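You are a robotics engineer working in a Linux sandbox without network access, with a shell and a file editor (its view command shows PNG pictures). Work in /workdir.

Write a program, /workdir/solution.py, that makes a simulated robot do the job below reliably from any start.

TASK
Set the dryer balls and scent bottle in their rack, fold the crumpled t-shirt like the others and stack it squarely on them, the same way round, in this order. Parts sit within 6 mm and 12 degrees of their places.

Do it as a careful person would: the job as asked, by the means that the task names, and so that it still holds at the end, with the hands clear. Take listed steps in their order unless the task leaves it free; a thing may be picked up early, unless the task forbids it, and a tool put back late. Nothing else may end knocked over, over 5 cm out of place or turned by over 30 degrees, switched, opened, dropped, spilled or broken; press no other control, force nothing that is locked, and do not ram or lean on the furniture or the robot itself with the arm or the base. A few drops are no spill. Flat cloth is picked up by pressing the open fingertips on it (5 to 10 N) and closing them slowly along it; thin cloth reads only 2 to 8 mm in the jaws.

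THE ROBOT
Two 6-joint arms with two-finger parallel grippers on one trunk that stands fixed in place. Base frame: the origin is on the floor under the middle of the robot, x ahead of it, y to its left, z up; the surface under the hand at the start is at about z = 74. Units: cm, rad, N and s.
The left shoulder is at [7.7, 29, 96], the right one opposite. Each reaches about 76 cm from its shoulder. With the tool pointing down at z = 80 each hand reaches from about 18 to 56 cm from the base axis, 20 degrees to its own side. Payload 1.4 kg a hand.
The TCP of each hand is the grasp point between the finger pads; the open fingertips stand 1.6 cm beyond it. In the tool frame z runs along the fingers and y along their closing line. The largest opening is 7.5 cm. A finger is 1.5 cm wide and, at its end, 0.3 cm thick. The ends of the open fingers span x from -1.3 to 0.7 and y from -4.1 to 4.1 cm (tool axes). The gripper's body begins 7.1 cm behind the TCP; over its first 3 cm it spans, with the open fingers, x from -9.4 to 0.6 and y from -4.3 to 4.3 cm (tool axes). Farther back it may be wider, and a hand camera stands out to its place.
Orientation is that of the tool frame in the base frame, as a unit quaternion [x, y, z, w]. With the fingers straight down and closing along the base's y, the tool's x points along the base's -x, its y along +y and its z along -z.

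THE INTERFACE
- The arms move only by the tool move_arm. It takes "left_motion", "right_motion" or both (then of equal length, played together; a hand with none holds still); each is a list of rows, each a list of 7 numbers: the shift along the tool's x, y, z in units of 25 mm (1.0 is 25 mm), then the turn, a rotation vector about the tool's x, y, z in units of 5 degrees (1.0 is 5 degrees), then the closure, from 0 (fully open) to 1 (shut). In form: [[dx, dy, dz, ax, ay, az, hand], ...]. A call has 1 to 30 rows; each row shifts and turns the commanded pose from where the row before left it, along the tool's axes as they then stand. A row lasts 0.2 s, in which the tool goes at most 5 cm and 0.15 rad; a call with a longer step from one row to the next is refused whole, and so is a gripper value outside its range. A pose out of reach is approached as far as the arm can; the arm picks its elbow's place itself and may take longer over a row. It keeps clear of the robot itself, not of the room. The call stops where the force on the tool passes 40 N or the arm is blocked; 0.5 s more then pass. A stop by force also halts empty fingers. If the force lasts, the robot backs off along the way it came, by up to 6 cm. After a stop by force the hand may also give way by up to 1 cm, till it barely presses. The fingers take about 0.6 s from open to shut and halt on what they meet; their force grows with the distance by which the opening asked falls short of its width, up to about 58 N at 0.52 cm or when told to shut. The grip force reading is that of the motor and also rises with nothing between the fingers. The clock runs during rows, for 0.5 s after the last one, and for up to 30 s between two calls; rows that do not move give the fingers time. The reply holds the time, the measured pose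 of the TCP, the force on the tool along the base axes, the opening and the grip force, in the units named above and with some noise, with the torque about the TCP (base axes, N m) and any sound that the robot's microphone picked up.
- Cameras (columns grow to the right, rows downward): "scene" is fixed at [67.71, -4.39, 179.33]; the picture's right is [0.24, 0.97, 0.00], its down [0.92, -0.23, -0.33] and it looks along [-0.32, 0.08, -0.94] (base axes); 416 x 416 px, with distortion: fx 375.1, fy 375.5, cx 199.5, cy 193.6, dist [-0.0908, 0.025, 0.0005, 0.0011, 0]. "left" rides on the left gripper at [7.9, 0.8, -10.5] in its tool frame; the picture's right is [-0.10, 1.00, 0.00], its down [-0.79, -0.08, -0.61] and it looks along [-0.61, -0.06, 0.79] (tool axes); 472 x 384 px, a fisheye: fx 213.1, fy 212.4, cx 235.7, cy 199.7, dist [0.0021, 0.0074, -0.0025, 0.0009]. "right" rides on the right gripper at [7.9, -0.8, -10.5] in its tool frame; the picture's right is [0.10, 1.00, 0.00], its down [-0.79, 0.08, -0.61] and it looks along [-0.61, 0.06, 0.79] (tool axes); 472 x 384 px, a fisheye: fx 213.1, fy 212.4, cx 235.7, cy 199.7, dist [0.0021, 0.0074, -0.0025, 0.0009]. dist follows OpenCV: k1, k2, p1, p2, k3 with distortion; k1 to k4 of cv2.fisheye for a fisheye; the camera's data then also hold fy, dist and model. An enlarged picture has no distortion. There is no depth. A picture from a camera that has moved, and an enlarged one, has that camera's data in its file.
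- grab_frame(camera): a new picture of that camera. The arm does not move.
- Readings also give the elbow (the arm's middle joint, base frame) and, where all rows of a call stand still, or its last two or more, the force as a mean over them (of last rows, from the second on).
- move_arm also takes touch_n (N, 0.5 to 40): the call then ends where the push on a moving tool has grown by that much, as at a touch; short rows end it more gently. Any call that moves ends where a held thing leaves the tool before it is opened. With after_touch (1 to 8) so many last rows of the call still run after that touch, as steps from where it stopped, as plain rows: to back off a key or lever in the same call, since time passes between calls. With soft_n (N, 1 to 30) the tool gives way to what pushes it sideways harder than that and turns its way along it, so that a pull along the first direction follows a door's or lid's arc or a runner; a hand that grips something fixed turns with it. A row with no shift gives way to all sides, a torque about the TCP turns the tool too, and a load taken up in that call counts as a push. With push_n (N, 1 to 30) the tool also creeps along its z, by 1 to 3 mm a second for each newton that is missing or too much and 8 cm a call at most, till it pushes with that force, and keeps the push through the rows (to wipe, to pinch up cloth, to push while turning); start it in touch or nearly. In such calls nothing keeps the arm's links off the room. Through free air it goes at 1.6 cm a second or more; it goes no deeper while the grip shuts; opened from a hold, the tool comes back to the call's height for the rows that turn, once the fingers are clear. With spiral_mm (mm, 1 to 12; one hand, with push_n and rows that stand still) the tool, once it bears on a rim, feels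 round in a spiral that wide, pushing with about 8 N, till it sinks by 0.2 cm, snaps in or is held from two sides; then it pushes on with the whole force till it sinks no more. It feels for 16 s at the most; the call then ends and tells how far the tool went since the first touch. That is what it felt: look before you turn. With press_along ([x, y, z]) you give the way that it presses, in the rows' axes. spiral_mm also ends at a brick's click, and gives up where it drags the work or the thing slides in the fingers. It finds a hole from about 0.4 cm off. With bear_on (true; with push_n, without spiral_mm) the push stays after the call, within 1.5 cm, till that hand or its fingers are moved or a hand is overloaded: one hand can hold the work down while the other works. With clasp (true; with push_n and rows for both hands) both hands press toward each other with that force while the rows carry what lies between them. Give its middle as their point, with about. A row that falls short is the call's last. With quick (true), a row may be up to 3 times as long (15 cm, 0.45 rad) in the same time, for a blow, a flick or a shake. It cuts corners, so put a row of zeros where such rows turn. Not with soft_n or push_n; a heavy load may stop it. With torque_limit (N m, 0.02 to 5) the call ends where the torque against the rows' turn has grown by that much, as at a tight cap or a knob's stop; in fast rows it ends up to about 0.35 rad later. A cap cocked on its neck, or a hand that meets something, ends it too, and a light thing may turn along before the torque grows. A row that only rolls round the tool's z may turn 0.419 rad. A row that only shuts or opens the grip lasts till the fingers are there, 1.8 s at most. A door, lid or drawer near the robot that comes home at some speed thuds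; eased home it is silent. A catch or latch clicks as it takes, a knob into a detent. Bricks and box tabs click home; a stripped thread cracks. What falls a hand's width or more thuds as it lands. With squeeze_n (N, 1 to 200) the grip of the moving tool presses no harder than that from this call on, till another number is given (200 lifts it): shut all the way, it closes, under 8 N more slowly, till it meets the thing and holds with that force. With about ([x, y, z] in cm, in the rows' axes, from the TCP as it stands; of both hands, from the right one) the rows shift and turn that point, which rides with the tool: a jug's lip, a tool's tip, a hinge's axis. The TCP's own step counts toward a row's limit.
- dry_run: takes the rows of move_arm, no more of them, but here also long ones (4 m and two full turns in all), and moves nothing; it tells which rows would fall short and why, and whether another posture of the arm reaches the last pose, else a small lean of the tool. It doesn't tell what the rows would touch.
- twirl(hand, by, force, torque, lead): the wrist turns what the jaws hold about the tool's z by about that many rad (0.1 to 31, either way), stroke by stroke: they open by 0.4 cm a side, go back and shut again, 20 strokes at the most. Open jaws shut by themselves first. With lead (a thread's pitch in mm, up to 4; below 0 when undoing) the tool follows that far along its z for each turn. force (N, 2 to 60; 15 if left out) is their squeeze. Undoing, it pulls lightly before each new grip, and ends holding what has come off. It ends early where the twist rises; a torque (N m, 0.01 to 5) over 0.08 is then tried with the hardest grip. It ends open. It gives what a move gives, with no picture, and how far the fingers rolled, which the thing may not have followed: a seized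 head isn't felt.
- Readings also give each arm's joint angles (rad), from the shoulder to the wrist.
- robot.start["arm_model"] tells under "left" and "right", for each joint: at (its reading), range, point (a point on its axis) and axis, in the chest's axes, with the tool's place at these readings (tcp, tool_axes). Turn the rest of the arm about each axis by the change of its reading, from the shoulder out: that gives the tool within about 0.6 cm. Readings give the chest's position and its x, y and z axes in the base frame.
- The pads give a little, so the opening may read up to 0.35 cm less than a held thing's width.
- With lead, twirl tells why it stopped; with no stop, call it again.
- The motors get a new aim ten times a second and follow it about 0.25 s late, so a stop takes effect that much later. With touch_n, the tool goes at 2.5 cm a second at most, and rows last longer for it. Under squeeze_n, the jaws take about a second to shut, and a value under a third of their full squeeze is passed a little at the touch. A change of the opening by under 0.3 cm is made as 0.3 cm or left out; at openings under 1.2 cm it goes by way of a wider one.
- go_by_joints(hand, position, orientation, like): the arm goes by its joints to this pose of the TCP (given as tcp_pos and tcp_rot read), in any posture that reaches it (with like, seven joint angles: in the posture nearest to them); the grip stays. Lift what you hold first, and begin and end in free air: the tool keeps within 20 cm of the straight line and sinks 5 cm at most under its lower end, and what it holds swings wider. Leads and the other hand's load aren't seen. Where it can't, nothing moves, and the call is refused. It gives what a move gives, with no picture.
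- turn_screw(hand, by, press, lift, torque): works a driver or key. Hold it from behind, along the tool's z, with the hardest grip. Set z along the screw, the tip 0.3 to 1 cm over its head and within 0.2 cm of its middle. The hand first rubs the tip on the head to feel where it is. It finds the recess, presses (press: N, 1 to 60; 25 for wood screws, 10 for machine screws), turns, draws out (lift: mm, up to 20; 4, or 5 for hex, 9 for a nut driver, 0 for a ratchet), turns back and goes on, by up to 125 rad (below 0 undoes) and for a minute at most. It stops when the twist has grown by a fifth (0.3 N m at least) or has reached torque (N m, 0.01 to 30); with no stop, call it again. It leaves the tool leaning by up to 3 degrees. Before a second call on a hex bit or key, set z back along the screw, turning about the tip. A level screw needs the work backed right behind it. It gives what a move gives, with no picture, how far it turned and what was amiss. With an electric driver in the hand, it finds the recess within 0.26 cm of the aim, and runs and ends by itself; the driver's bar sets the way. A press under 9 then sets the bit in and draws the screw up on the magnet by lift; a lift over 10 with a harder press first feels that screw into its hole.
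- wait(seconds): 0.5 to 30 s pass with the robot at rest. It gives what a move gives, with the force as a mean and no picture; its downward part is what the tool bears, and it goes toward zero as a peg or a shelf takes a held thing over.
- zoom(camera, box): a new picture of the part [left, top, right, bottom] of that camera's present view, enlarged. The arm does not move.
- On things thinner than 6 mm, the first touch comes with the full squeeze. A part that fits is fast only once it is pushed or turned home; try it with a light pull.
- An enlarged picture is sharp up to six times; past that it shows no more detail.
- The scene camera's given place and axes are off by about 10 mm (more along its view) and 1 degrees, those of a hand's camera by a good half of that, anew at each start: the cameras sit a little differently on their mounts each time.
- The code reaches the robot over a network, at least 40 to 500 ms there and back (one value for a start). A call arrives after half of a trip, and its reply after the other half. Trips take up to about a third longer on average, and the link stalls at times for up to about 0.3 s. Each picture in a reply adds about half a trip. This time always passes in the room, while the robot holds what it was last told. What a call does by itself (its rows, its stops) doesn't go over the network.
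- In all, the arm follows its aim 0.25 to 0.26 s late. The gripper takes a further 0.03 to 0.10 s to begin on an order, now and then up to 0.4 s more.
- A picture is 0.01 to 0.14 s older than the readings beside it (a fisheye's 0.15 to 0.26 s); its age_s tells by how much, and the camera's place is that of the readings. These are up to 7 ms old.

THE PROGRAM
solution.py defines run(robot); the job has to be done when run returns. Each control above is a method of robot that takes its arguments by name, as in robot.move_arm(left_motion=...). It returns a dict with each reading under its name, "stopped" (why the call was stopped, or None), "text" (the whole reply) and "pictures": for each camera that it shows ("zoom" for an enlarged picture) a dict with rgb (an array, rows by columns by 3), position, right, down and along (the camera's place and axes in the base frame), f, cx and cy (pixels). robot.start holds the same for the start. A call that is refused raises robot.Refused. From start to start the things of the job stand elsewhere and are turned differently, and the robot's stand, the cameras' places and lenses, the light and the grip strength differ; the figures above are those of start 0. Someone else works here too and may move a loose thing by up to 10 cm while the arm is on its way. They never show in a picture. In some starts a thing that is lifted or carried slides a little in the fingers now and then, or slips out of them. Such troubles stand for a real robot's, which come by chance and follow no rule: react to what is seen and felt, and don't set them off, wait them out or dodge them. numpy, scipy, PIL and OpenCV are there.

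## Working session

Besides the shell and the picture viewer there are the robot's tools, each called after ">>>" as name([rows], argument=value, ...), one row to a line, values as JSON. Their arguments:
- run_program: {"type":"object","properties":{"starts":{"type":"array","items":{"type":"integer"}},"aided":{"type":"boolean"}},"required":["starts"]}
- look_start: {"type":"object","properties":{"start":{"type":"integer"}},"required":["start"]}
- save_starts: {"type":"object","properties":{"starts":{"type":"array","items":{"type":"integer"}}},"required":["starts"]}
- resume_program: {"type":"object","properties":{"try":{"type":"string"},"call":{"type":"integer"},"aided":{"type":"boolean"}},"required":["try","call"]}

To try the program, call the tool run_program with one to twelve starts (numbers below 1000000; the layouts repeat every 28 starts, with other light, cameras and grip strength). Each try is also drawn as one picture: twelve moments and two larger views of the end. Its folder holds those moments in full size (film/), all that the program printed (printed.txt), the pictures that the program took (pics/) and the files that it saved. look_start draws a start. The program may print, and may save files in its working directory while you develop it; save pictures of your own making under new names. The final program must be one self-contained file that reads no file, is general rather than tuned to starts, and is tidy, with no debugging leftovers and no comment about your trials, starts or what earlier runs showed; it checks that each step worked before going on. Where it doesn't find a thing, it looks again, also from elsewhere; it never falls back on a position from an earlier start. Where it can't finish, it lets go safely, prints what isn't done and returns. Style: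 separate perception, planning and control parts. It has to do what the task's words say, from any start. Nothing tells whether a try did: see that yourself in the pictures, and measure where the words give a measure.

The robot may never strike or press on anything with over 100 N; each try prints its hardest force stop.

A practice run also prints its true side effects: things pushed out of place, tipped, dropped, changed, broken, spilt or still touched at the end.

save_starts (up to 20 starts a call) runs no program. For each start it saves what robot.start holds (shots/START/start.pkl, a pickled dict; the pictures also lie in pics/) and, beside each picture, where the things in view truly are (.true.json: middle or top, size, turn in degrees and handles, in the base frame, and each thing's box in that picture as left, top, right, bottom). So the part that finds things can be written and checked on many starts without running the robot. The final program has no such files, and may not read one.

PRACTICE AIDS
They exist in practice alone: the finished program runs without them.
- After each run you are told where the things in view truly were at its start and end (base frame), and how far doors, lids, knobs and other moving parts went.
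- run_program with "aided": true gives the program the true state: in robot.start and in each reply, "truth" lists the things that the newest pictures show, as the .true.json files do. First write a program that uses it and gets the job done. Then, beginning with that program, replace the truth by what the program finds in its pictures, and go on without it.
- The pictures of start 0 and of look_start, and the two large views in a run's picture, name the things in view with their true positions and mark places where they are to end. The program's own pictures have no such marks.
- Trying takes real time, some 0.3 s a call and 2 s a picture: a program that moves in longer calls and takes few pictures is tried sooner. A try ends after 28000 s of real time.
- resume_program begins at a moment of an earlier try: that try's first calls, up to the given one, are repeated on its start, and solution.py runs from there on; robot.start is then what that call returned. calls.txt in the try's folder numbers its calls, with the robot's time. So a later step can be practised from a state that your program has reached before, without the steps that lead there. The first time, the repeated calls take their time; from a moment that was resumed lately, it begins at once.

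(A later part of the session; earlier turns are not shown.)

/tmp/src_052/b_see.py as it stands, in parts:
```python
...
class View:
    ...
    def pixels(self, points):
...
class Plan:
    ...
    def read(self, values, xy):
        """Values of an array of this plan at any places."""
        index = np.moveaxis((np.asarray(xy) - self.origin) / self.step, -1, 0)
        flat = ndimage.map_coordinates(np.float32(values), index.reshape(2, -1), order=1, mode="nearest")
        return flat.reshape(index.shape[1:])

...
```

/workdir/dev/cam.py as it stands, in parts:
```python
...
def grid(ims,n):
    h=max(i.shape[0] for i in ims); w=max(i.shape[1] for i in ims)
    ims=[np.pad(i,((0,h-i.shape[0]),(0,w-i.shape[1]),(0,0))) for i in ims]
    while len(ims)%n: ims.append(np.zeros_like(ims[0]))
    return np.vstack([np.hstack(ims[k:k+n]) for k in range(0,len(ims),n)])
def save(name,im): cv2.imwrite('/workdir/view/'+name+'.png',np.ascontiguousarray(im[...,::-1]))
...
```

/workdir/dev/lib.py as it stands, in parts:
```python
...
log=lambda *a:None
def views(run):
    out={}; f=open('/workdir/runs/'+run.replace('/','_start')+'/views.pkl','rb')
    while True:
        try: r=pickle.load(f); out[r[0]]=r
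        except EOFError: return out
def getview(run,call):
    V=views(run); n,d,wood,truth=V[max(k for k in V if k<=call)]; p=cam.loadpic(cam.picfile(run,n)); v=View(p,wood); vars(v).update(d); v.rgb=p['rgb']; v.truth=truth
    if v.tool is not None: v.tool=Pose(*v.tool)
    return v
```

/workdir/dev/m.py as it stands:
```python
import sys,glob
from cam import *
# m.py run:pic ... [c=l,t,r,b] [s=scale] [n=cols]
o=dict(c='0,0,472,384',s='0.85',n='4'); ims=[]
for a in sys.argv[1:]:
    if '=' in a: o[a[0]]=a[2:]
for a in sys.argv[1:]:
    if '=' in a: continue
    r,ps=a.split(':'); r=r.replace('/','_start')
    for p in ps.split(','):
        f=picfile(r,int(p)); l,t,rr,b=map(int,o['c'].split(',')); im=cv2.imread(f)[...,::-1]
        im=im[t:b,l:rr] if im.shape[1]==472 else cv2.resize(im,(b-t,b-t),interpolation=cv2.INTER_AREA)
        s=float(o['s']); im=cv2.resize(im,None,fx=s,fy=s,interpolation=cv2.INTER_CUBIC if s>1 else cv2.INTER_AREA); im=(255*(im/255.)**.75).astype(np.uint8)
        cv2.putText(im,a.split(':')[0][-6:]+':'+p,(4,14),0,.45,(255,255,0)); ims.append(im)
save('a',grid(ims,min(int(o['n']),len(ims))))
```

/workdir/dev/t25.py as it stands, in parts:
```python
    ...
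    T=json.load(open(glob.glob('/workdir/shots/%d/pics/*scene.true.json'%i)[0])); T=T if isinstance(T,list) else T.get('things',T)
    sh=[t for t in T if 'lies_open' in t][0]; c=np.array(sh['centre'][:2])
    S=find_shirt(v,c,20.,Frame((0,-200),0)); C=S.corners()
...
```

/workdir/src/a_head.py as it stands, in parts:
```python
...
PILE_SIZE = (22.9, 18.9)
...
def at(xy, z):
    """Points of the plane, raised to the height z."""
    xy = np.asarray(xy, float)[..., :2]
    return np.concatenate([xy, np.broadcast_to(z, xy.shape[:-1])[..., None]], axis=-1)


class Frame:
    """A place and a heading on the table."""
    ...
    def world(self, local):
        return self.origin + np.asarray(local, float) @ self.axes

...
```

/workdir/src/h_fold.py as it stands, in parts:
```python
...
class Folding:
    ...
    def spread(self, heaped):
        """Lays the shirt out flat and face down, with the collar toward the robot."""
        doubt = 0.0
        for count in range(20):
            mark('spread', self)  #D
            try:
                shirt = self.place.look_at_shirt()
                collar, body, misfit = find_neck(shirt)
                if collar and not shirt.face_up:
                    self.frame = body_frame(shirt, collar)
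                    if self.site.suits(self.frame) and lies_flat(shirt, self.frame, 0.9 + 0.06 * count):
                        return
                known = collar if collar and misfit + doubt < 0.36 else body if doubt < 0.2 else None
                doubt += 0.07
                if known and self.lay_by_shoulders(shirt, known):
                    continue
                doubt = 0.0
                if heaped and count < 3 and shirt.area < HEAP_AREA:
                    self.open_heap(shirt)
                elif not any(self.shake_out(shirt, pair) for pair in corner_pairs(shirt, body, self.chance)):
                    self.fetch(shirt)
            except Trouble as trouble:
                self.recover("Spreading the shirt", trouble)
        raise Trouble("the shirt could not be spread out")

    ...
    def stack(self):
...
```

View /workdir/view/a.png

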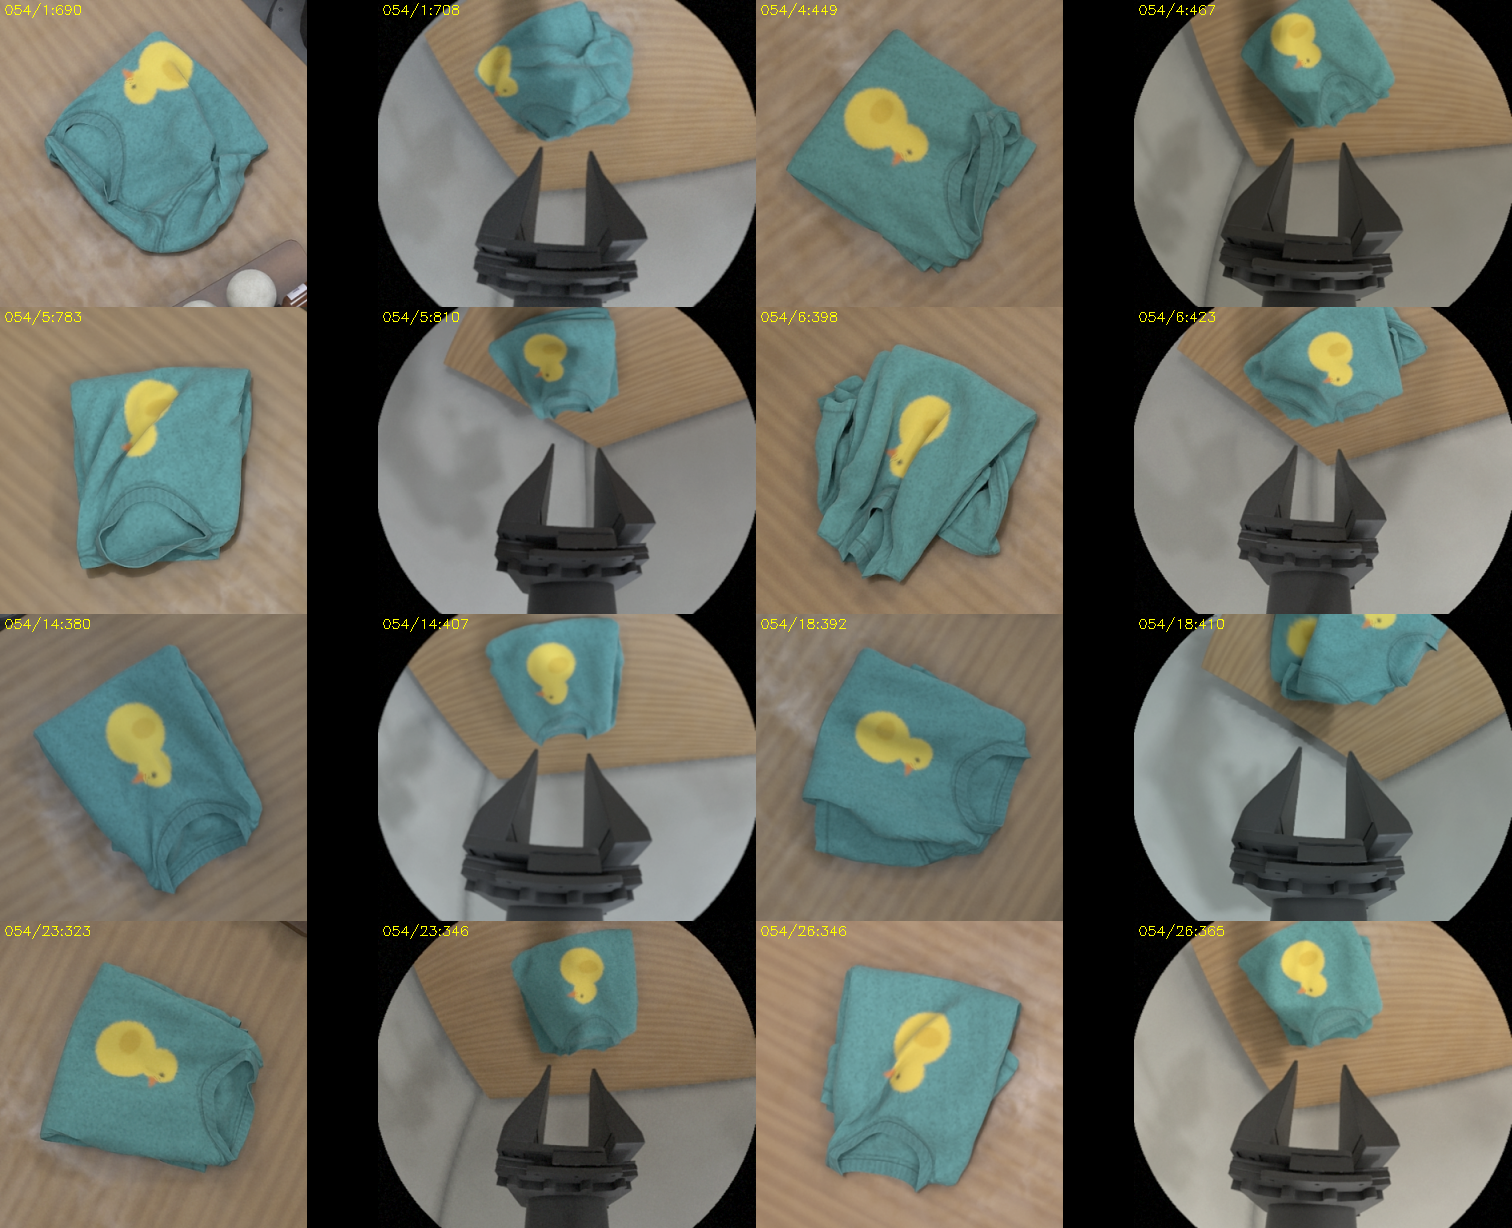

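```bash
cd /workdir && for s in 1 3 4 5 6 11 14 18 23 26; do echo "== $s"; grep -E ' shirt \[|flat\?|PRINT|tug' runs/054_start$s/log.txt | sed -E 's/ +/ /g; s/TRUE c.*open/open/; s/neck.*//; s/the arm (was )?//; s/Spreading the shirt//' | grep -v Racking | cut -c1-150; done | awk '{print}' | head -130
```

```text
== 1
365 514.2 shirt [ 62.2 -20.1] area 343 collar [ 68.2 -12.7] 227 0.46 body [ 68.5 -12.4] 228 2.58 False open 0.22 
415 583.7 shirt [ 49.8 -28.2] area 563 collar [ 54.9 -18.7] 266 0.42 body [ 31.2 -30.2] 4 2.65 False open 0.37 
437 601.8 PRINT : stopped in row 2 (left hand): the force on the tool passed its limit at 40 N (the readings are from after the stop) (hand on the oth
444 612.2 shirt [ 50.1 -28.2] area 554 collar [ 54.8 -18.7] 267 0.43 body [ 31.9 -29.3] 2 2.64 False open 0.36 
477 660.0 shirt [51.2 -8.5] area 1034 collar [44.2 8.4] 286 0.49 body [46. 9.9] 281 1.72 False open 0.66 
518 717.1 shirt [51.3 -9.3] area 1184 collar [44.4 9.7] 287 0.50 body [45.6 10. ] 284 0.83 False open 0.75 
546 756.5 shirt [48.9 1.6] area 1251 collar [27.7 3.3] -2 0.47 body [26.7 -0.5] 5 0.87 False open 0.77 
573 801.0 shirt [49.4 0.3] area 1160 collar [29.1 2. ] -5 0.41 body [29.5 -0.4] 3 0.70 False open 0.72 
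592 838.8 shirt [49.6 1.6] area 1231 collar [28.2 2.1] -4 0.33 body [27.6 -0.8] 7 0.77 False open 0.76 
592 838.8 flat? hem [40.7 41.2 41.5 41.2 40.4] sides [16. 14.8 15.7 15.3 15.9 15.9 15.3 16.4] area 1231
709 1030.9 PRINT Done.
== 3
195 276.8 shirt [ 61.5 -21.3] area 329 collar [ 65.8 -13.1] 240 0.46 body [ 66.1 -12.8] 240 2.58 False open 0.22 
228 324.7 shirt [ 49.2 -14.2] area 1166 collar [38.5 2.4] 305 0.19 body [38.3 2.3] 303 1.37 False open 0.75 
253 361.6 PRINT : fell short of a pose.
278 395.3 shirt [52.3 1.3] area 1302 collar [30.4 -2.4] 5 0.25 body [31.1 -2.5] 8 0.81 False open 0.83 
278 395.3 flat? hem [44.3 44.7 44.1 49.5 47.6] sides [15.5 15.6 16. 16. 16.1 16.1 14.6 14.6] area 1302
335 474.7 shirt [51.7 1.6] area 1303 collar [61.9 19.9] 272 0.58 body [30.3 0.3] 4 0.94 False open 0.82 
353 504.7 shirt [48.1 -9.2] area 913 collar [50. 8.7] 267 0.56 body [32.6 -0.8] 334 2.09 False open 0.61 
381 544.0 shirt [ 48.7 -11.6] area 1186 collar [ 30.5 -21.6] 22 0.41 body [ 28.6 -11.3] -0 0.63 False open 0.76 
438 618.8 shirt [49. -5.2] area 1315 collar [ 36.8 -21.9] 75 0.33 body [27.4 -6.5] 361 1.16 False open 0.83 
438 618.8 tug [ 0.5 -15.3]
441 626.8 PRINT : stopped in row 2 (right hand): the force on the tool passed its limit at 40 N (the readings are from after the stop).
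467 659.8 shirt [49.2 -5.3] area 1323 collar [ 35.8 -21.6] 72 0.30 body [27.6 -7. ] 362 1.09 False open 0.83 
519 683.6 PRINT : fell short of a pose.
521 685.4 PRINT Letting the shirt go: fell short of a pose.
522 686.4 PRINT Clearing the table: fell short of a pose.
523 687.4 PRINT Clearing the table: fell short of a pose.
524 688.4 PRINT Clearing the table: fell short of a pose.
548 718.6 shirt [48.2 -7.4] area 1299 collar [35.7 17.9] 237 0.37 body [26.2 -7.8] -0 0.69 False open 0.82 
569 752.0 shirt [52.1 -2.4] area 1275 collar [30.6 -6.7] 11 0.43 body [30.4 -6.1] 8 0.56 False open 0.81 
611 811.5 shirt [49.7 -4.4] area 1333 collar [28.2 -8.9] 9 0.46 body [28.2 -7.7] 7 0.83 False open 0.85 
615 818.7 PRINT : fell short of a pose.
622 826.0 shirt [50.1 -3. ] area 1330 collar [28.5 -7.5] 11 0.43 body [28.1 -3.9] 362 0.50 False open 0.85 
666 887.1 shirt [49.3 -5.1] area 1313 collar [28.1 -8.7] 7 0.30 body [27.8 -6.8] 4 0.71 False open 0.83 
666 887.1 flat? hem [39.5 1.2 42.2 43.1 44. ] sides [15.3 17.3 16.2 16.9 17.7 16.1 4.6 3.6] area 1313
728 955.8 shirt [49.6 -6.4] area 1343 collar [28.5 -9. ] 7 0.45 body [28.3 -5.9] 358 0.67 False open 0.84 
756 993.5 shirt [ 62. -13.5] area 244 collar [71.2 -5.2] 184 0.46 body [27.7 -4.8] 358 2.01 False open 0.83 
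756 993.5 tug [-11.4 7.4]
797 1050.5 shirt [46.6 -4.6] area 1147 collar [ 27.5 -10. ] 7 0.44 body [28.7 5.3] -27 0.99 False open 0.72 
841 1096.5 shirt [ 48.3 -10.4] area 924 collar [32.3 -6.2] 351 0.53 body [ 52. -28.8] 96 1.89 False open 0.61 
867 1135.4 shirt [ 49.7 -10.1] area 1147 collar [ 32.8 -18.7] 18 0.39 body [30.2 -9.8] 1 1.09 False open 0.74 
902 1177.1 shirt [48.2 -8.8] area 951 collar [56.1 6. ] 249 0.43 body [ 29.3 -15.1] 14 1.65 True open 0.62 
936 1216.3 shirt [54.3 -5.3] area 856 collar [61. 9.4] 244 0.35 body [56.7 12.4] 263 1.99 False open 0.56 
952 1242.3 PRINT Not done: the shirt could not be spread out
== 4
182 273.6 shirt [39.4 0.1] area 321 collar [46.7 5.6] 215 0.46 body [47. 5.8] 216 2.57 False open 0.22 
206 273.6 tug [-1.4 7.9]
219 300.9 shirt [38.1 5.5] area 417 collar [45.5 11.8] 210 0.37 body [4.5 3.4] 5 2.78 False open 0.28 
264 342.6 shirt [52.8 5.4] area 1200 collar [43.4 22.4] 299 0.08 body [43.6 22.8] 296 1.34 False open 0.76 
290 373.8 PRINT : fell short of a pose.
292 376.1 PRINT Letting the shirt go: fell short of a pose.
297 383.9 shirt [48. -0.2] area 1306 collar [26. -3.6] 7 0.12 body [26.2 -3.7] 368 0.38 False open 0.82 
297 383.9 flat? hem [44. 43.1 43.3 42.9 44.5] sides [15.8 15.4 15.6 15.4 15.1 15.5 14.1 14.9] area 1306
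407 533.5 PRINT Folding the shirt in half: the left hand holds no cloth.
468 628.4 PRINT Done.
== 5
244 396.1 shirt [ 52. -36.] area 336 collar [ 57.5 -28.4] 230 0.46 body [ 57.8 -28.1] 231 2.59 False open 0.22 
244 396.1 tug [-1.4 7.9]
257 419.0 shirt [ 50. -30.5] area 418 collar [ 56.4 -23. ] 219 0.37 body [ 44.7 -41.5] 65 2.87 False open 0.27 
277 458.1 shirt [ 51.1 -26.8] area 828 collar [ 41.8 -13.9] 294 0.32 body [ 66. -42.5] 132 2.24 False open 0.52 
320 516.9 PRINT : the left hand holds no cloth.
325 524.8 shirt [ 51.4 -26.4] area 838 collar [ 41.5 -37.6] 58 0.34 body [ 30.8 -26.7] 2 2.28 False open 0.53 
325 524.8 tug [ -5.5 -12. ]
338 543.6 shirt [ 43.8 -34.2] area 875 collar [ 32. -23.6] 309 0.33 body [ 24.5 -42.2] 22 2.00 False open 0.55 
367 562.1 PRINT : stopped in row 3 (left hand): the force on the tool passed its limit at 40 N (the readings are from after the stop).
374 572.3 shirt [ 43.8 -34.2] area 874 collar [ 32. -23.6] 309 0.33 body [ 24.5 -41.9] 22 2.00 False open 0.55 
425 622.0 shirt [ 51.4 -26.8] area 1080 collar [ 33.3 -21.9] 338 0.29 body [ 51.5 -46. ] 91 1.56 False open 0.68 
444 661.1 shirt [ 50.5 -29.8] area 1154 collar [ 33.7 -20.5] 329 0.32 body [ 31.3 -29.9] -1 1.42 False open 0.74 
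480 711.7 shirt [ 49.3 -30.4] area 1054 collar [ 55.5 -48.4] 119 0.35 body [ 63.7 -42.3] 141 1.59 True open 0.67 
497 744.3 shirt [ 48.9 -29.4] area 852 collar [ 44. -44.2] 60 0.16 body [ 59.5 -48.5] 116 1.87 False open 0.56 
516 780.1 shirt [ 49.3 -34.2] area 1276 collar [ 41.8 -52.4] 72 0.37 body [ 70.7 -35.8] 176 1.00 True open 0.80 
534 815.7 shirt [ 49.9 -33.3] area 1168 collar [ 66.9 -22.5] 203 0.63 body [ 31. -39.5] 19 0.81 False open 0.74 
551 852.4 shirt [ 49.4 -29.8] area 1259 collar [ 69.5 -23.9] 191 0.42 body [ 32.3 -42.4] 36 0.86 False open 0.79 
566 874.4 PRINT : stopped in row 1 (left hand): the force on the tool passed its limit at 40 N (the readings are from after the stop).
573 885.0 shirt [ 49.1 -29.9] area 1284 collar [ 69.5 -23.7] 192 0.44 body [ 31.8 -41.9] 34 0.73 False open 0.81 
591 921.4 shirt [ 48.7 -29.3] area 1278 collar [ 69.4 -21.7] 204 0.55 body [ 29.7 -40.5] 31 0.76 False open 0.80 
597 930.6 PRINT : fell short of a pose.
602 937.7 shirt [ 48.7 -29.3] area 1277 collar [ 69.4 -21.7] 204 0.54 body [ 29.7 -40.5] 31 0.76 False open 0.80 
629 983.4 shirt [ 48.7 -29.2] area 1178 collar [ 31.7 -41.1] 24 0.52 body [ 30. -34.7] 20 0.87 False open 0.74 
648 1022.5 shirt [ 49.8 -29. ] area 1321 collar [ 31.2 -41.2] 22 0.44 body [ 31. -40.2] 31 0.76 False open 0.84 
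665 1058.4 shirt [ 48.7 -28.4] area 1310 collar [ 29.3 -38. ] 17 0.38 body [ 29.5 -38.8] 29 0.62 False open 0.83 
684 1079.1 PRINT : stopped in row 3 (left hand): the held thing left the tool.
690 1087.9 shirt [ 49. -27.8] area 1338 collar [ 29.2 -37.5] 18 0.30 body [ 29.7 -37.8] 389 0.71 False open 0.84 
690 1087.9 flat? hem [42.7 42.7 43. 42.9 42.8] sides [16.1 14.9 16.1 15.6 15.9 16. 15.6 16.5] area 1338
811 1273.5 PRINT Done.
== 6
187 334.5 shirt [ 53.7 -22.2] area 328 collar [ 59.5 -15. ] 229 0.47 body [ 59.7 -14.6] 231 2.59 False open 0.22 
203 368.1 PRINT : stopped in row 4 (left hand): the held thing left the tool.
211 381.2 shirt [ 41.4 -23.9] area 457 collar [ 48. -35.] 95 0.42 body [ 69.5 -27.7] 164 3.01 False open 0.31 
245 430.3 PRINT : the left hand holds no cloth.
248 434.6 PRINT Clearing the table: fell short of a pose.
254 448.5 shirt [ 43.1 -24.4] area 482 collar [ 49.1 -35.5] 93 0.47 body [ 60.3 -32.8] 148 2.84 False open 0.33 
277 492.4 shirt [ 51.1 -10.6] area 924 collar [40.6 1.8] 316 0.18 body [ 32.6 -13.3] 360 1.94 False open 0.62 
298 537.4 shirt [ 50.6 -20.4] area 1271 collar [ 29.2 -25.3] 12 0.08 body [ 29.3 -25.2] 371 0.45 False open 0.83 
298 537.4 flat? hem [42.6 42.5 42.7 42.8 43.5] sides [15.6 15.3 15.3 15.2 15. 14.9 13.6 14.5] area 1271
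424 759.2 PRINT Done.
== 11
189 285.3 shirt [ 50.4 -16.3] area 336 collar [55.8 -8.7] 231 0.46 body [56.1 -8.4] 233 2.58 False open 0.22 
209 323.7 shirt [ 53.6 -14.7] area 1170 collar [43.4 2. ] 306 0.11 body [43.3 2.1] 304 1.32 False open 0.74 
227 354.2 PRINT : fell short of a pose.
230 357.5 PRINT Clearing the table: fell short of a pose.
236 369.7 shirt [46.2 -8.6] area 1309 collar [24.6 -8.5] 360 0.27 body [24.5 -8.3] 0 0.72 False open 0.82 
270 427.8 PRINT : fell short of a pose.
272 429.8 PRINT Letting the shirt go: fell short of a pose.
277 438.1 shirt [ 45.6 -12. ] area 1176 collar [25.2 -9.4] 351 0.16 body [25.5 -9.2] 353 0.91 False open 0.74 
294 481.4 shirt [46.5 -9.7] area 1292 collar [25. -9.1] 352 0.15 body [ 24.5 -11.9] 366 0.69 False open 0.81 
316 519.8 shirt [45.7 -8.7] area 1418 collar [ 22.8 -11.4] 5 0.18 body [ 23.4 -11.7] 7 0.83 False open 0.89 
316 519.8 flat? hem [44.2 44.2 44.3 44.8 44.9] sides [16.2 16. 16.5 16.3 16.4 16.6 16. 16.5] area 1418
405 656.4 PRINT Folding the shirt in half: the right hand holds no cloth.
432 697.4 PRINT Folding the shirt in half: the left arm cannot carry the shirt there.
456 738.0 PRINT Folding the shirt in half: fell short of a pose.
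459 743.8 PRINT Not done: folding the shirt in half did not work
== 14
179 277.0 shirt [ 56.5 -15. ] area 319 collar [62.2 -8. ] 228 0.51 body [62.6 -7.6] 230 2.61 False open 0.22 
200 317.0 shirt [52.6 -3.7] area 1097 collar [44.5 14. ] 298 0.20 body [44.2 13.8] 298 1.29 False open 0.73 
234 365.8 shirt [49.4 0.9] area 1292 collar [27.8 -0.1] 363 0.14 body [27.8 -0.1] 4 0.45 False open 0.84 
266 418.7 shirt [50.6 -0.3] area 1385 collar [27.7 -0.8] 361 0.12 body [28.1 -0.4] 361 0.69 False open 0.89 
283 456.6 shirt [49.9 -0.4] area 1355 collar [27.3 -0.1] -0 0.14 body [27.6 -0.1] -0 0.49 False open 0.88 
283 456.6 flat? hem [43.6 43.1 43.5 44.2 44.4] sides [15.7 15.8 15.9 15.8 15.9 15.9 15. 15.7] area 1355
408 663.0 PRINT Done.
== 18
179 270.0 shirt [ 41.3 -24.3] area 323 collar [ 47.1 -17.3] 228 0.52 body [ 47.6 -17.2] 228 2.61 False open 0.22 
190 292.8 PRINT : stopped in row 13 (right hand): the held thing left the tool.
198 305.9 shirt [ 37.3 -19.7] area 468 collar [ 27.3 -15.8] 326 0.24 body [36.2 12.5] 273 2.65 False open 0.31 
226 349.7 shirt [ 58. -21.8] area 839 collar [ 44.8 -13.8] 336 0.33 body [57.2 -0.5] 276 1.94 False open 0.55 
247 384.3 shirt [ 49.7 -18. ] area 1254 collar [ 28. -22.] 7 0.29 body [ 27.9 -22.5] 13 0.51 False open 0.81 
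247 384.3 flat? hem [42.5 42.2 42.1 42.4 42.9] sides [15.6 14.5 15.9 15.5 15.6 16. 15.2 15.7] area 1254
385 562.1 PRINT Clearing the table: stopped in row 4 (right hand): the force on the tool passed its limit at 40 N (the readings are from after the sto
```

```bash
cd /workdir/dev && python m.py 054/1:415,477,518,546,573,592 054/3:228,278,335,381,438,569,666,728 054/5:425,444,534,591,648,690 s=0.72 n=5
```

```text
(no output)
```

View /workdir/view/a.png

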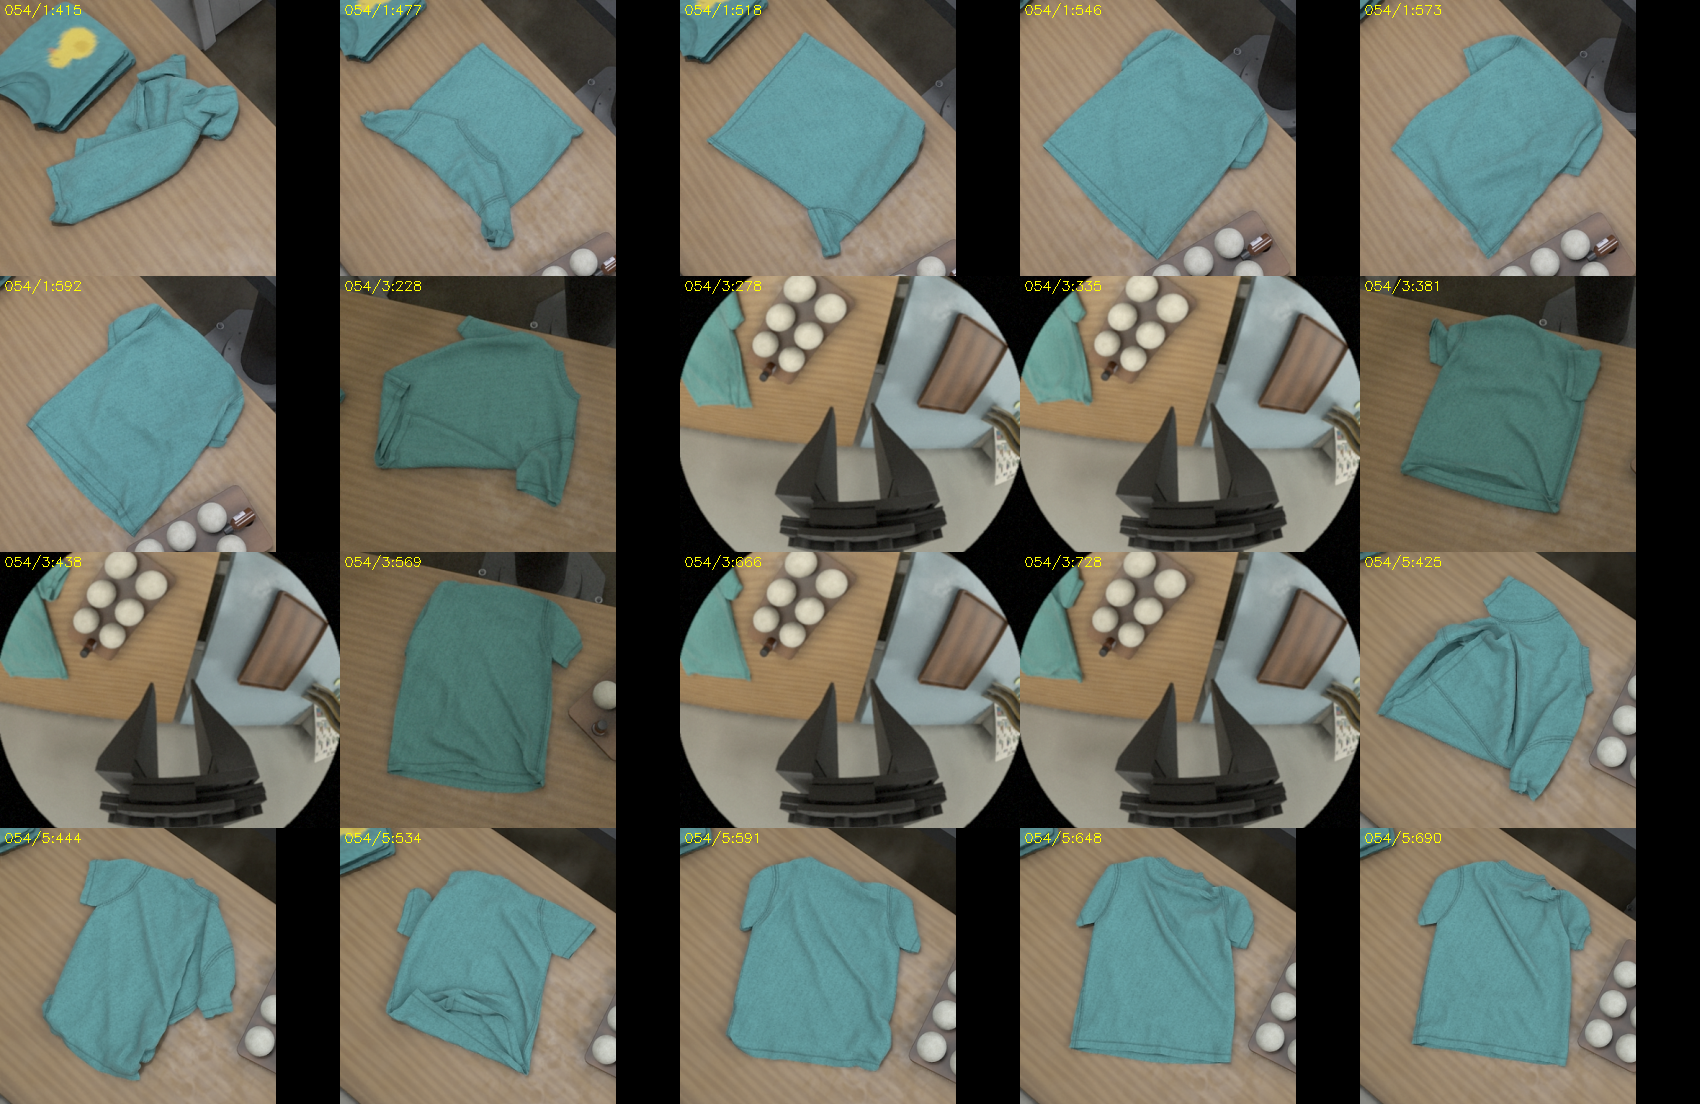

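```bash
cd /workdir && for s in 4 5 6 11 14 18 23 26; do echo "== $s"; grep -E 'strip |hem -?[0-9]|half' runs/054_start$s/log.txt | tail -3 | sed -E 's/ +/ /g; s/TRUE c.*neck/neck/; s/top.*//; s/array//g' | cut -c1-200; done
```

```text
== 4
412 540.8 strip [26.2 -4.7] [-7.5 -9. -9.2 -9.2 -8.9 -7.9 -7.6] [ 9. 9.4 9.6 10. 10. 9.8 10.6] neck [27.5 -4.9 74.2] 
413 540.8 half [26.2 -4.7] 11.1 strip 43.5 {'left': ([26.5, 2.7, 74. ]), 'right': ([ 30.9, -11.1, 74. ])}
439 574.9 hem 30.1 aside -0.6 neck [23.5 -5.4 92.6] 
== 5
753 1185.6 strip [ 30.5 -37.5] [ -8.2 -8.7 -9.4 -10.1 -9.9 -9.2 -8.2] [7.7 8.7 9. 9.2 9. 8. 6.4] neck [ 31.2 -35.1 74.2] 
756 1185.6 half [ 30.5 -37.5] 28.8 strip 43.4 {'left': ([ 30. , -29.6, 74. ]), 'right': ([ 35.2, -43.2, 74. ])}
773 1214.7 hem 27.6 aside -2.8 neck [ 29.3 -36.4 92.8] 
== 6
362 650.3 strip [ 30.7 -24.8] [ -6.5 -9. -11.2 -9.6 -7.8 -7.8 -7.7] [ 7.6 8.3 8.6 9.1 9.5 10. 11.7] neck [ 32. -23.3 74.2] 
363 650.3 half [ 30.7 -24.9] 13.0 strip 43.0 {'left': ([ 32.4, -17.1, 74. ]), 'right': ([ 36. , -31.1, 74. ])}
388 692.8 hem 30.3 aside -0.1 neck [ 27. -24.6 91.8] 
== 11
455 736.2 hem 5.7 aside -6.8 neck [ 21.8 -16.3 91.7] 
456 738.0 PRINT Folding the shirt in half: the arm fell short of a pose.
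459 743.8 PRINT Not done: folding the shirt in half did not work
== 14
354 568.9 strip [28.8 0.7] [-7.7 -8.7 -9.3 -9.1 -8.9 -8.5 -8.2] [7.1 7.3 7.7 8.9 9.1 9.1 8.2] neck [30.2 1.1 74.2] 
355 568.9 half [28.8 0.7] -1.5 strip 43.7 {'left': ([32. , 7.8, 74. ]), 'right': ([30. , -6.5, 74. ])}
371 596.6 hem 31.2 aside 0.4 neck [27.7 0.5 92.3] 
== 18
323 484.0 strip [ 28.3 -22. ] [ -9. -9.3 -10.5 -9.8 -9.2 -8.2 -7.2] [8.2 8.6 8.7 9.1 9.4 9.2 9.7] neck [ 30. -21.4 74.2] 
324 484.0 half [ 28.3 -22.1] 13.1 strip 43.7 {'left': ([ 28.1, -14.7, 74. ]), 'right': ([ 31.3, -28.8, 74. ])}
380 553.9 hem 30.0 aside -1.8 neck [ 27. -21.4 92. ] 
== 23
295 463.0 strip [28. -7.5] [ -8.3 -9.2 -9.8 -10.1 -10.1 -9.2 -8. ] [7.9 8.7 9.3 9.8 9.7 8.8 8.9] neck [29.4 -6.3 74.2] 
296 463.0 half [28. -7.5] 5.7 strip 43.1 {'left': ([28.9, -0.1, 74. ]), 'right': ([ 30.5, -14.5, 74. ])}
313 491.3 hem 29.9 aside -0.2 neck [26.9 -7. 92.1] 
== 26
317 450.9 strip [26.4 -3.9] [-7. -7.9 -8.5 -9.4 -9.8 -8.9 -8.5] [8.6 8.2 8.8 9.6 9.3 8.7 8.3] neck [28.4 -4.1 74.2] 
318 450.9 half [26.4 -3.9] 3.3 strip 42.9 {'left': ([28.1, 3.4, 74. ]), 'right': ([ 28.5, -11. , 74. ])}
334 476.4 hem 30.5 aside 0.5 neck [25.9 -3.3 91.5] 
```

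```bash
cd /workdir/dev && python m.py 054/6:298,362,388,398 054/18:247,323,380,392 054/23:210,295,313,323 054/26:247,317,334,346 054/5:690,753,773,783 s=0.8 n=4
```

```text
(no output)
```

View /workdir/view/a.png

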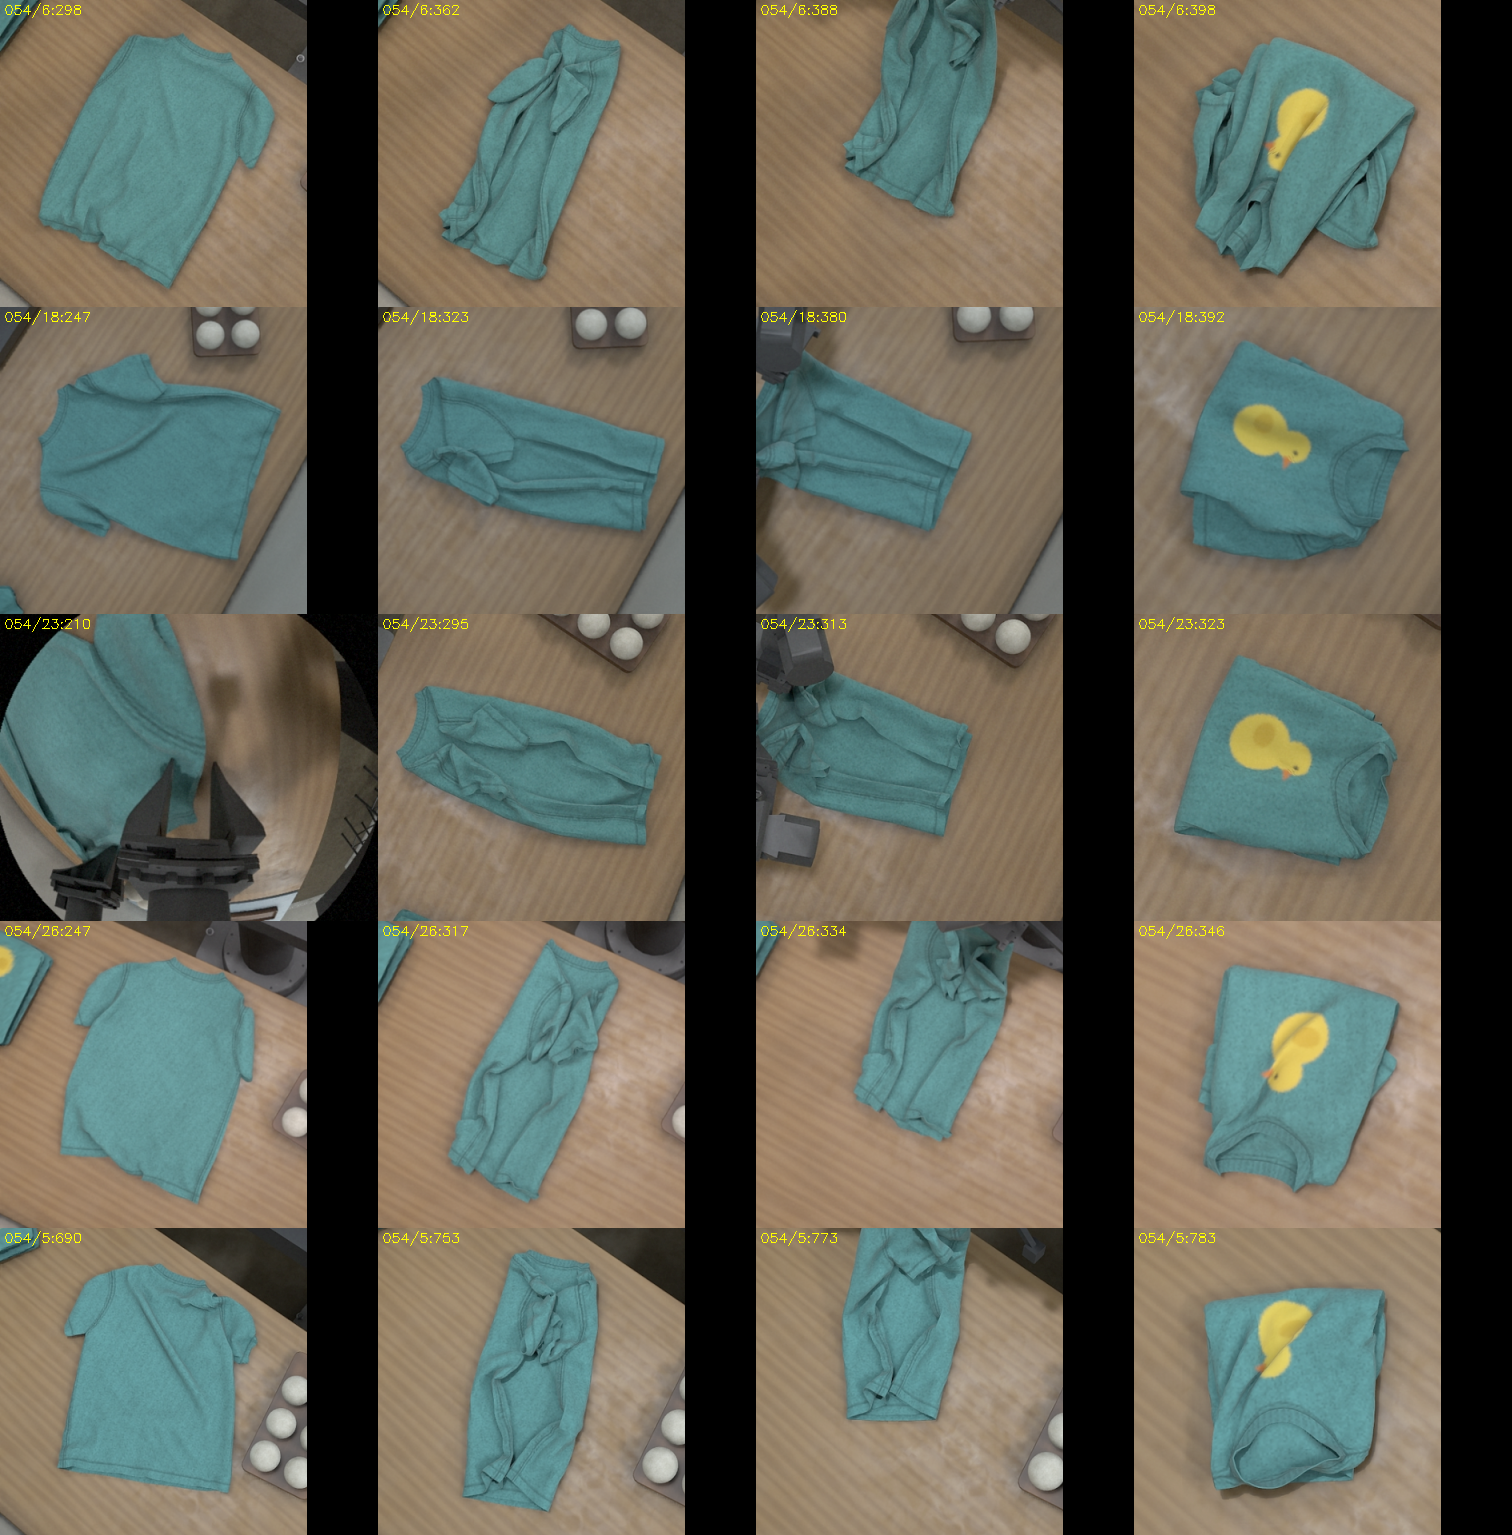

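```bash
cd /workdir && for s in 4 14 23 26 5; do ls runs/054_start$s/pics | grep png | tail -7 | tr '\n' ' '; echo; tail -12 runs/054_start$s/log.txt | cut -c1-120 | grep -E 'pinch|carried|miss'; done; cat dev/cam.py | head -40
```

```text
491_zoom.png 492_zoom.png 494_right.png 498_right.png 502_zoom.png 506_right.png 510_zoom.png 
450 600.1   pinch {'right': (array([ 39.1, -10.5]), -35, 0, 0.9)}
456 609.3    miss right [-0.2 -0.  -0. ] 1.00 z 74.6
458 617.8    carried {'right': (array([ 0.2,  0.3, -0.3]), 0.43)}
421_zoom.png 423_right.png 428_right.png 436_right.png 443_zoom.png 447_right.png 449_zoom.png 
381 618.1   pinch {'right': (array([42.7, -6.3]), -54, 0, 0.9)}
388 630.1    miss right [-1.1 -0.1  0. ] 1.00 z 74.7
396 638.3    miss right [-0.6  0.1 -0. ] 1.00 z 74.9
400 652.4    carried {'right': (array([-0.1,  0.1, -0.4]), 0.54)}
362_zoom.png 364_right.png 368_right.png 375_right.png 380_zoom.png 384_right.png 386_zoom.png 
324 512.9   pinch {'right': (array([ 41.7, -15.6]), -38, 0, 0.9)}
330 522.7    miss right [-1.2  0.1  0. ] 1.00 z 74.9
337 530.0    miss right [-0.5  0.4  0. ] 1.00 z 75.2
339 540.6    carried {'right': (array([ 0.4,  0.1, -0.3]), 0.36)}
387_zoom.png 388_zoom.png 390_right.png 394_right.png 399_zoom.png 403_right.png 408_zoom.png 
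347 498.7   pinch {'right': (array([ 42.8, -11. ]), -31, 0, 0.9)}
353 508.0    miss right [-0.6 -0.2 -0. ] 1.00 z 74.7
356 518.0    carried {'right': (array([ 0.1,  0.1, -0.2]), 0.81)}
828_zoom.png 830_right.png 834_right.png 843_right.png 849_zoom.png 853_right.png 855_zoom.png 
784 1235.1   pinch {'right': (array([ 47.1, -42. ]), -5, 0, 1.0)}
790 1243.5    miss right [-0.8 -0.2 -0. ] 1.00 z 74.6
799 1252.8    miss right [-0.4 -0.  -0. ] 1.00 z 74.6
803 1264.9    carried {'right': (array([0. , 0.1, 2.8]), 0.54)}
import numpy as np, cv2, pickle, json
def project(p, P):
    P=np.asarray(P,float); d=P-np.asarray(p['position'])
    x=d@np.asarray(p['right']); y=d@np.asarray(p['down']); z=d@np.asarray(p['along'])
    m=p.get('model'); k=p.get('dist')
    if m=='fisheye':
        r=np.hypot(x,y); t=np.arctan2(r,z); t2=t*t
        td=t*(1+t2*(k[0]+t2*(k[1]+t2*(k[2]+t2*k[3])))); s=td/np.maximum(r,1e-9)
        a,b=x*s,y*s
    else:
        z=np.maximum(z,1e-3)
        a,b=x/z,y/z
        if k is not None:
            r2=a*a+b*b; g=1+r2*(k[0]+r2*(k[1]+r2*k[4]))
            a,b=a*g+2*k[2]*a*b+k[3]*(r2+2*a*a), b*g+k[2]*(r2+2*b*b)+2*k[3]*a*b
    return np.stack([p['f']*a+p['cx'], p.get('fy',p['f'])*b+p['cy']],-1)
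def top(p, z=74., xr=(15,95), yr=(-85,65), s=4):
    # image: up = +x, left = +y
    xs=xr[1]-(np.arange(int((xr[1]-xr[0])*s))+.5)/s
    ys=yr[1]-(np.arange(int((yr[1]-yr[0])*s))+.5)/s
    X,Y=np.meshgrid(xs,ys,indexing='ij')
    uv=project(p,np.stack([X,Y,np.full_like(X,z)],-1)).astype(np.float32)
    return cv2.remap(p['rgb'],uv[...,0],uv[...,1],cv2.INTER_CUBIC)
def load(i): return pickle.load(open(f'/workdir/shots/{i}/start.pkl','rb'))
def truth(i):
    out={}
    for c in ('scene','left','right'):
        for t in json.load(open(f'/workdir/shots/{i}/pics/000_{c}.true.json'))['things']:
            out[(t['name'],tuple(t['centre']))]=t
    return list(out.values())
def loadpic(path):
    p=json.load(open(path.replace('.png','.json'))); p['rgb']=cv2.imread(path)[...,::-1].copy(); return p
def grid(ims,n):
    h=max(i.shape[0] for i in ims); w=max(i.shape[1] for i in ims)
    ims=[np.pad(i,((0,h-i.shape[0]),(0,w-i.shape[1]),(0,0))) for i in ims]
    while len(ims)%n: ims.append(np.zeros_like(ims[0]))
    return np.vstack([np.hstack(ims[k:k+n]) for k in range(0,len(ims),n)])
def save(name,im): cv2.imwrite('/workdir/view/'+name+'.png',np.ascontiguousarray(im[...,::-1]))
import glob,os
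def picfile(run,call):
```

```bash
cd /workdir/dev && cat > judge.py <<'EOF'
import sys
from lib import *
# judge.py run/start ... : the package on the table, then the pile before and after, seen from above in the pile's true frame
def topview(v, F, z, half=19, s=6):
    g=(half-(np.arange(2*half*s)+.5)/s); P=F.world(np.stack(np.meshgrid(g,g,indexing='ij'),-1)); uv=v.pixels(at(P,z)).astype(np.float32)
    im=cv2.remap(v.rgb,uv[...,0],uv[...,1],cv2.INTER_CUBIC); im=(255*(im/255.)**.7).astype(np.uint8)
    for grow,c in ((0,(255,255,255)),(2.5,(255,0,0))):
        a,b=np.array(PILE_SIZE)/2+grow; cv2.rectangle(im,(int((half-b)*s),int((half-a)*s)),(int((half+b)*s),int((half+a)*s)),c,1)
    return im
ims=[]
for r in sys.argv[1:]:
    V=views(r); L=open('/workdir/runs/'+r.replace('/','_start')+'/log.txt').read().splitlines()
    piles=[t for k in V for t in V[k][3] if 'folded' in t['name'] and 'lies_open' not in t and t['centre'][2]>76]
    if not piles or not [l for l in L if ' package ' in l]: continue
    F=Frame(piles[-1]['centre'],piles[-1]['yaw']+90); pk=[l for l in L if ' package ' in l][-1]; n=int(pk.split()[0])
    x,y,h=map(float,re.findall(r'-?\d+\.?\d*',pk.split('package')[1])[:3]); ks=sorted(V)
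    row=[topview(getview(r,n),Frame((x,y),h),75.0)]
    hand=[k for k in ks if V[k][1]['fisheye']]; zs=[k for k in ks if not V[k][1]['fisheye']]
    row+=[topview(getview(r,zs[-1]),F,79.3),topview(getview(r,hand[-1]),F,79.3)]
    cv2.putText(row[0],r,(4,14),0,.5,(255,255,0)); ims+=row
cam.save('a',cam.grid(ims,6))
EOF
python judge.py 054/4 054/5 054/14 054/23 054/26 054/1
```

```text
(no output)
```

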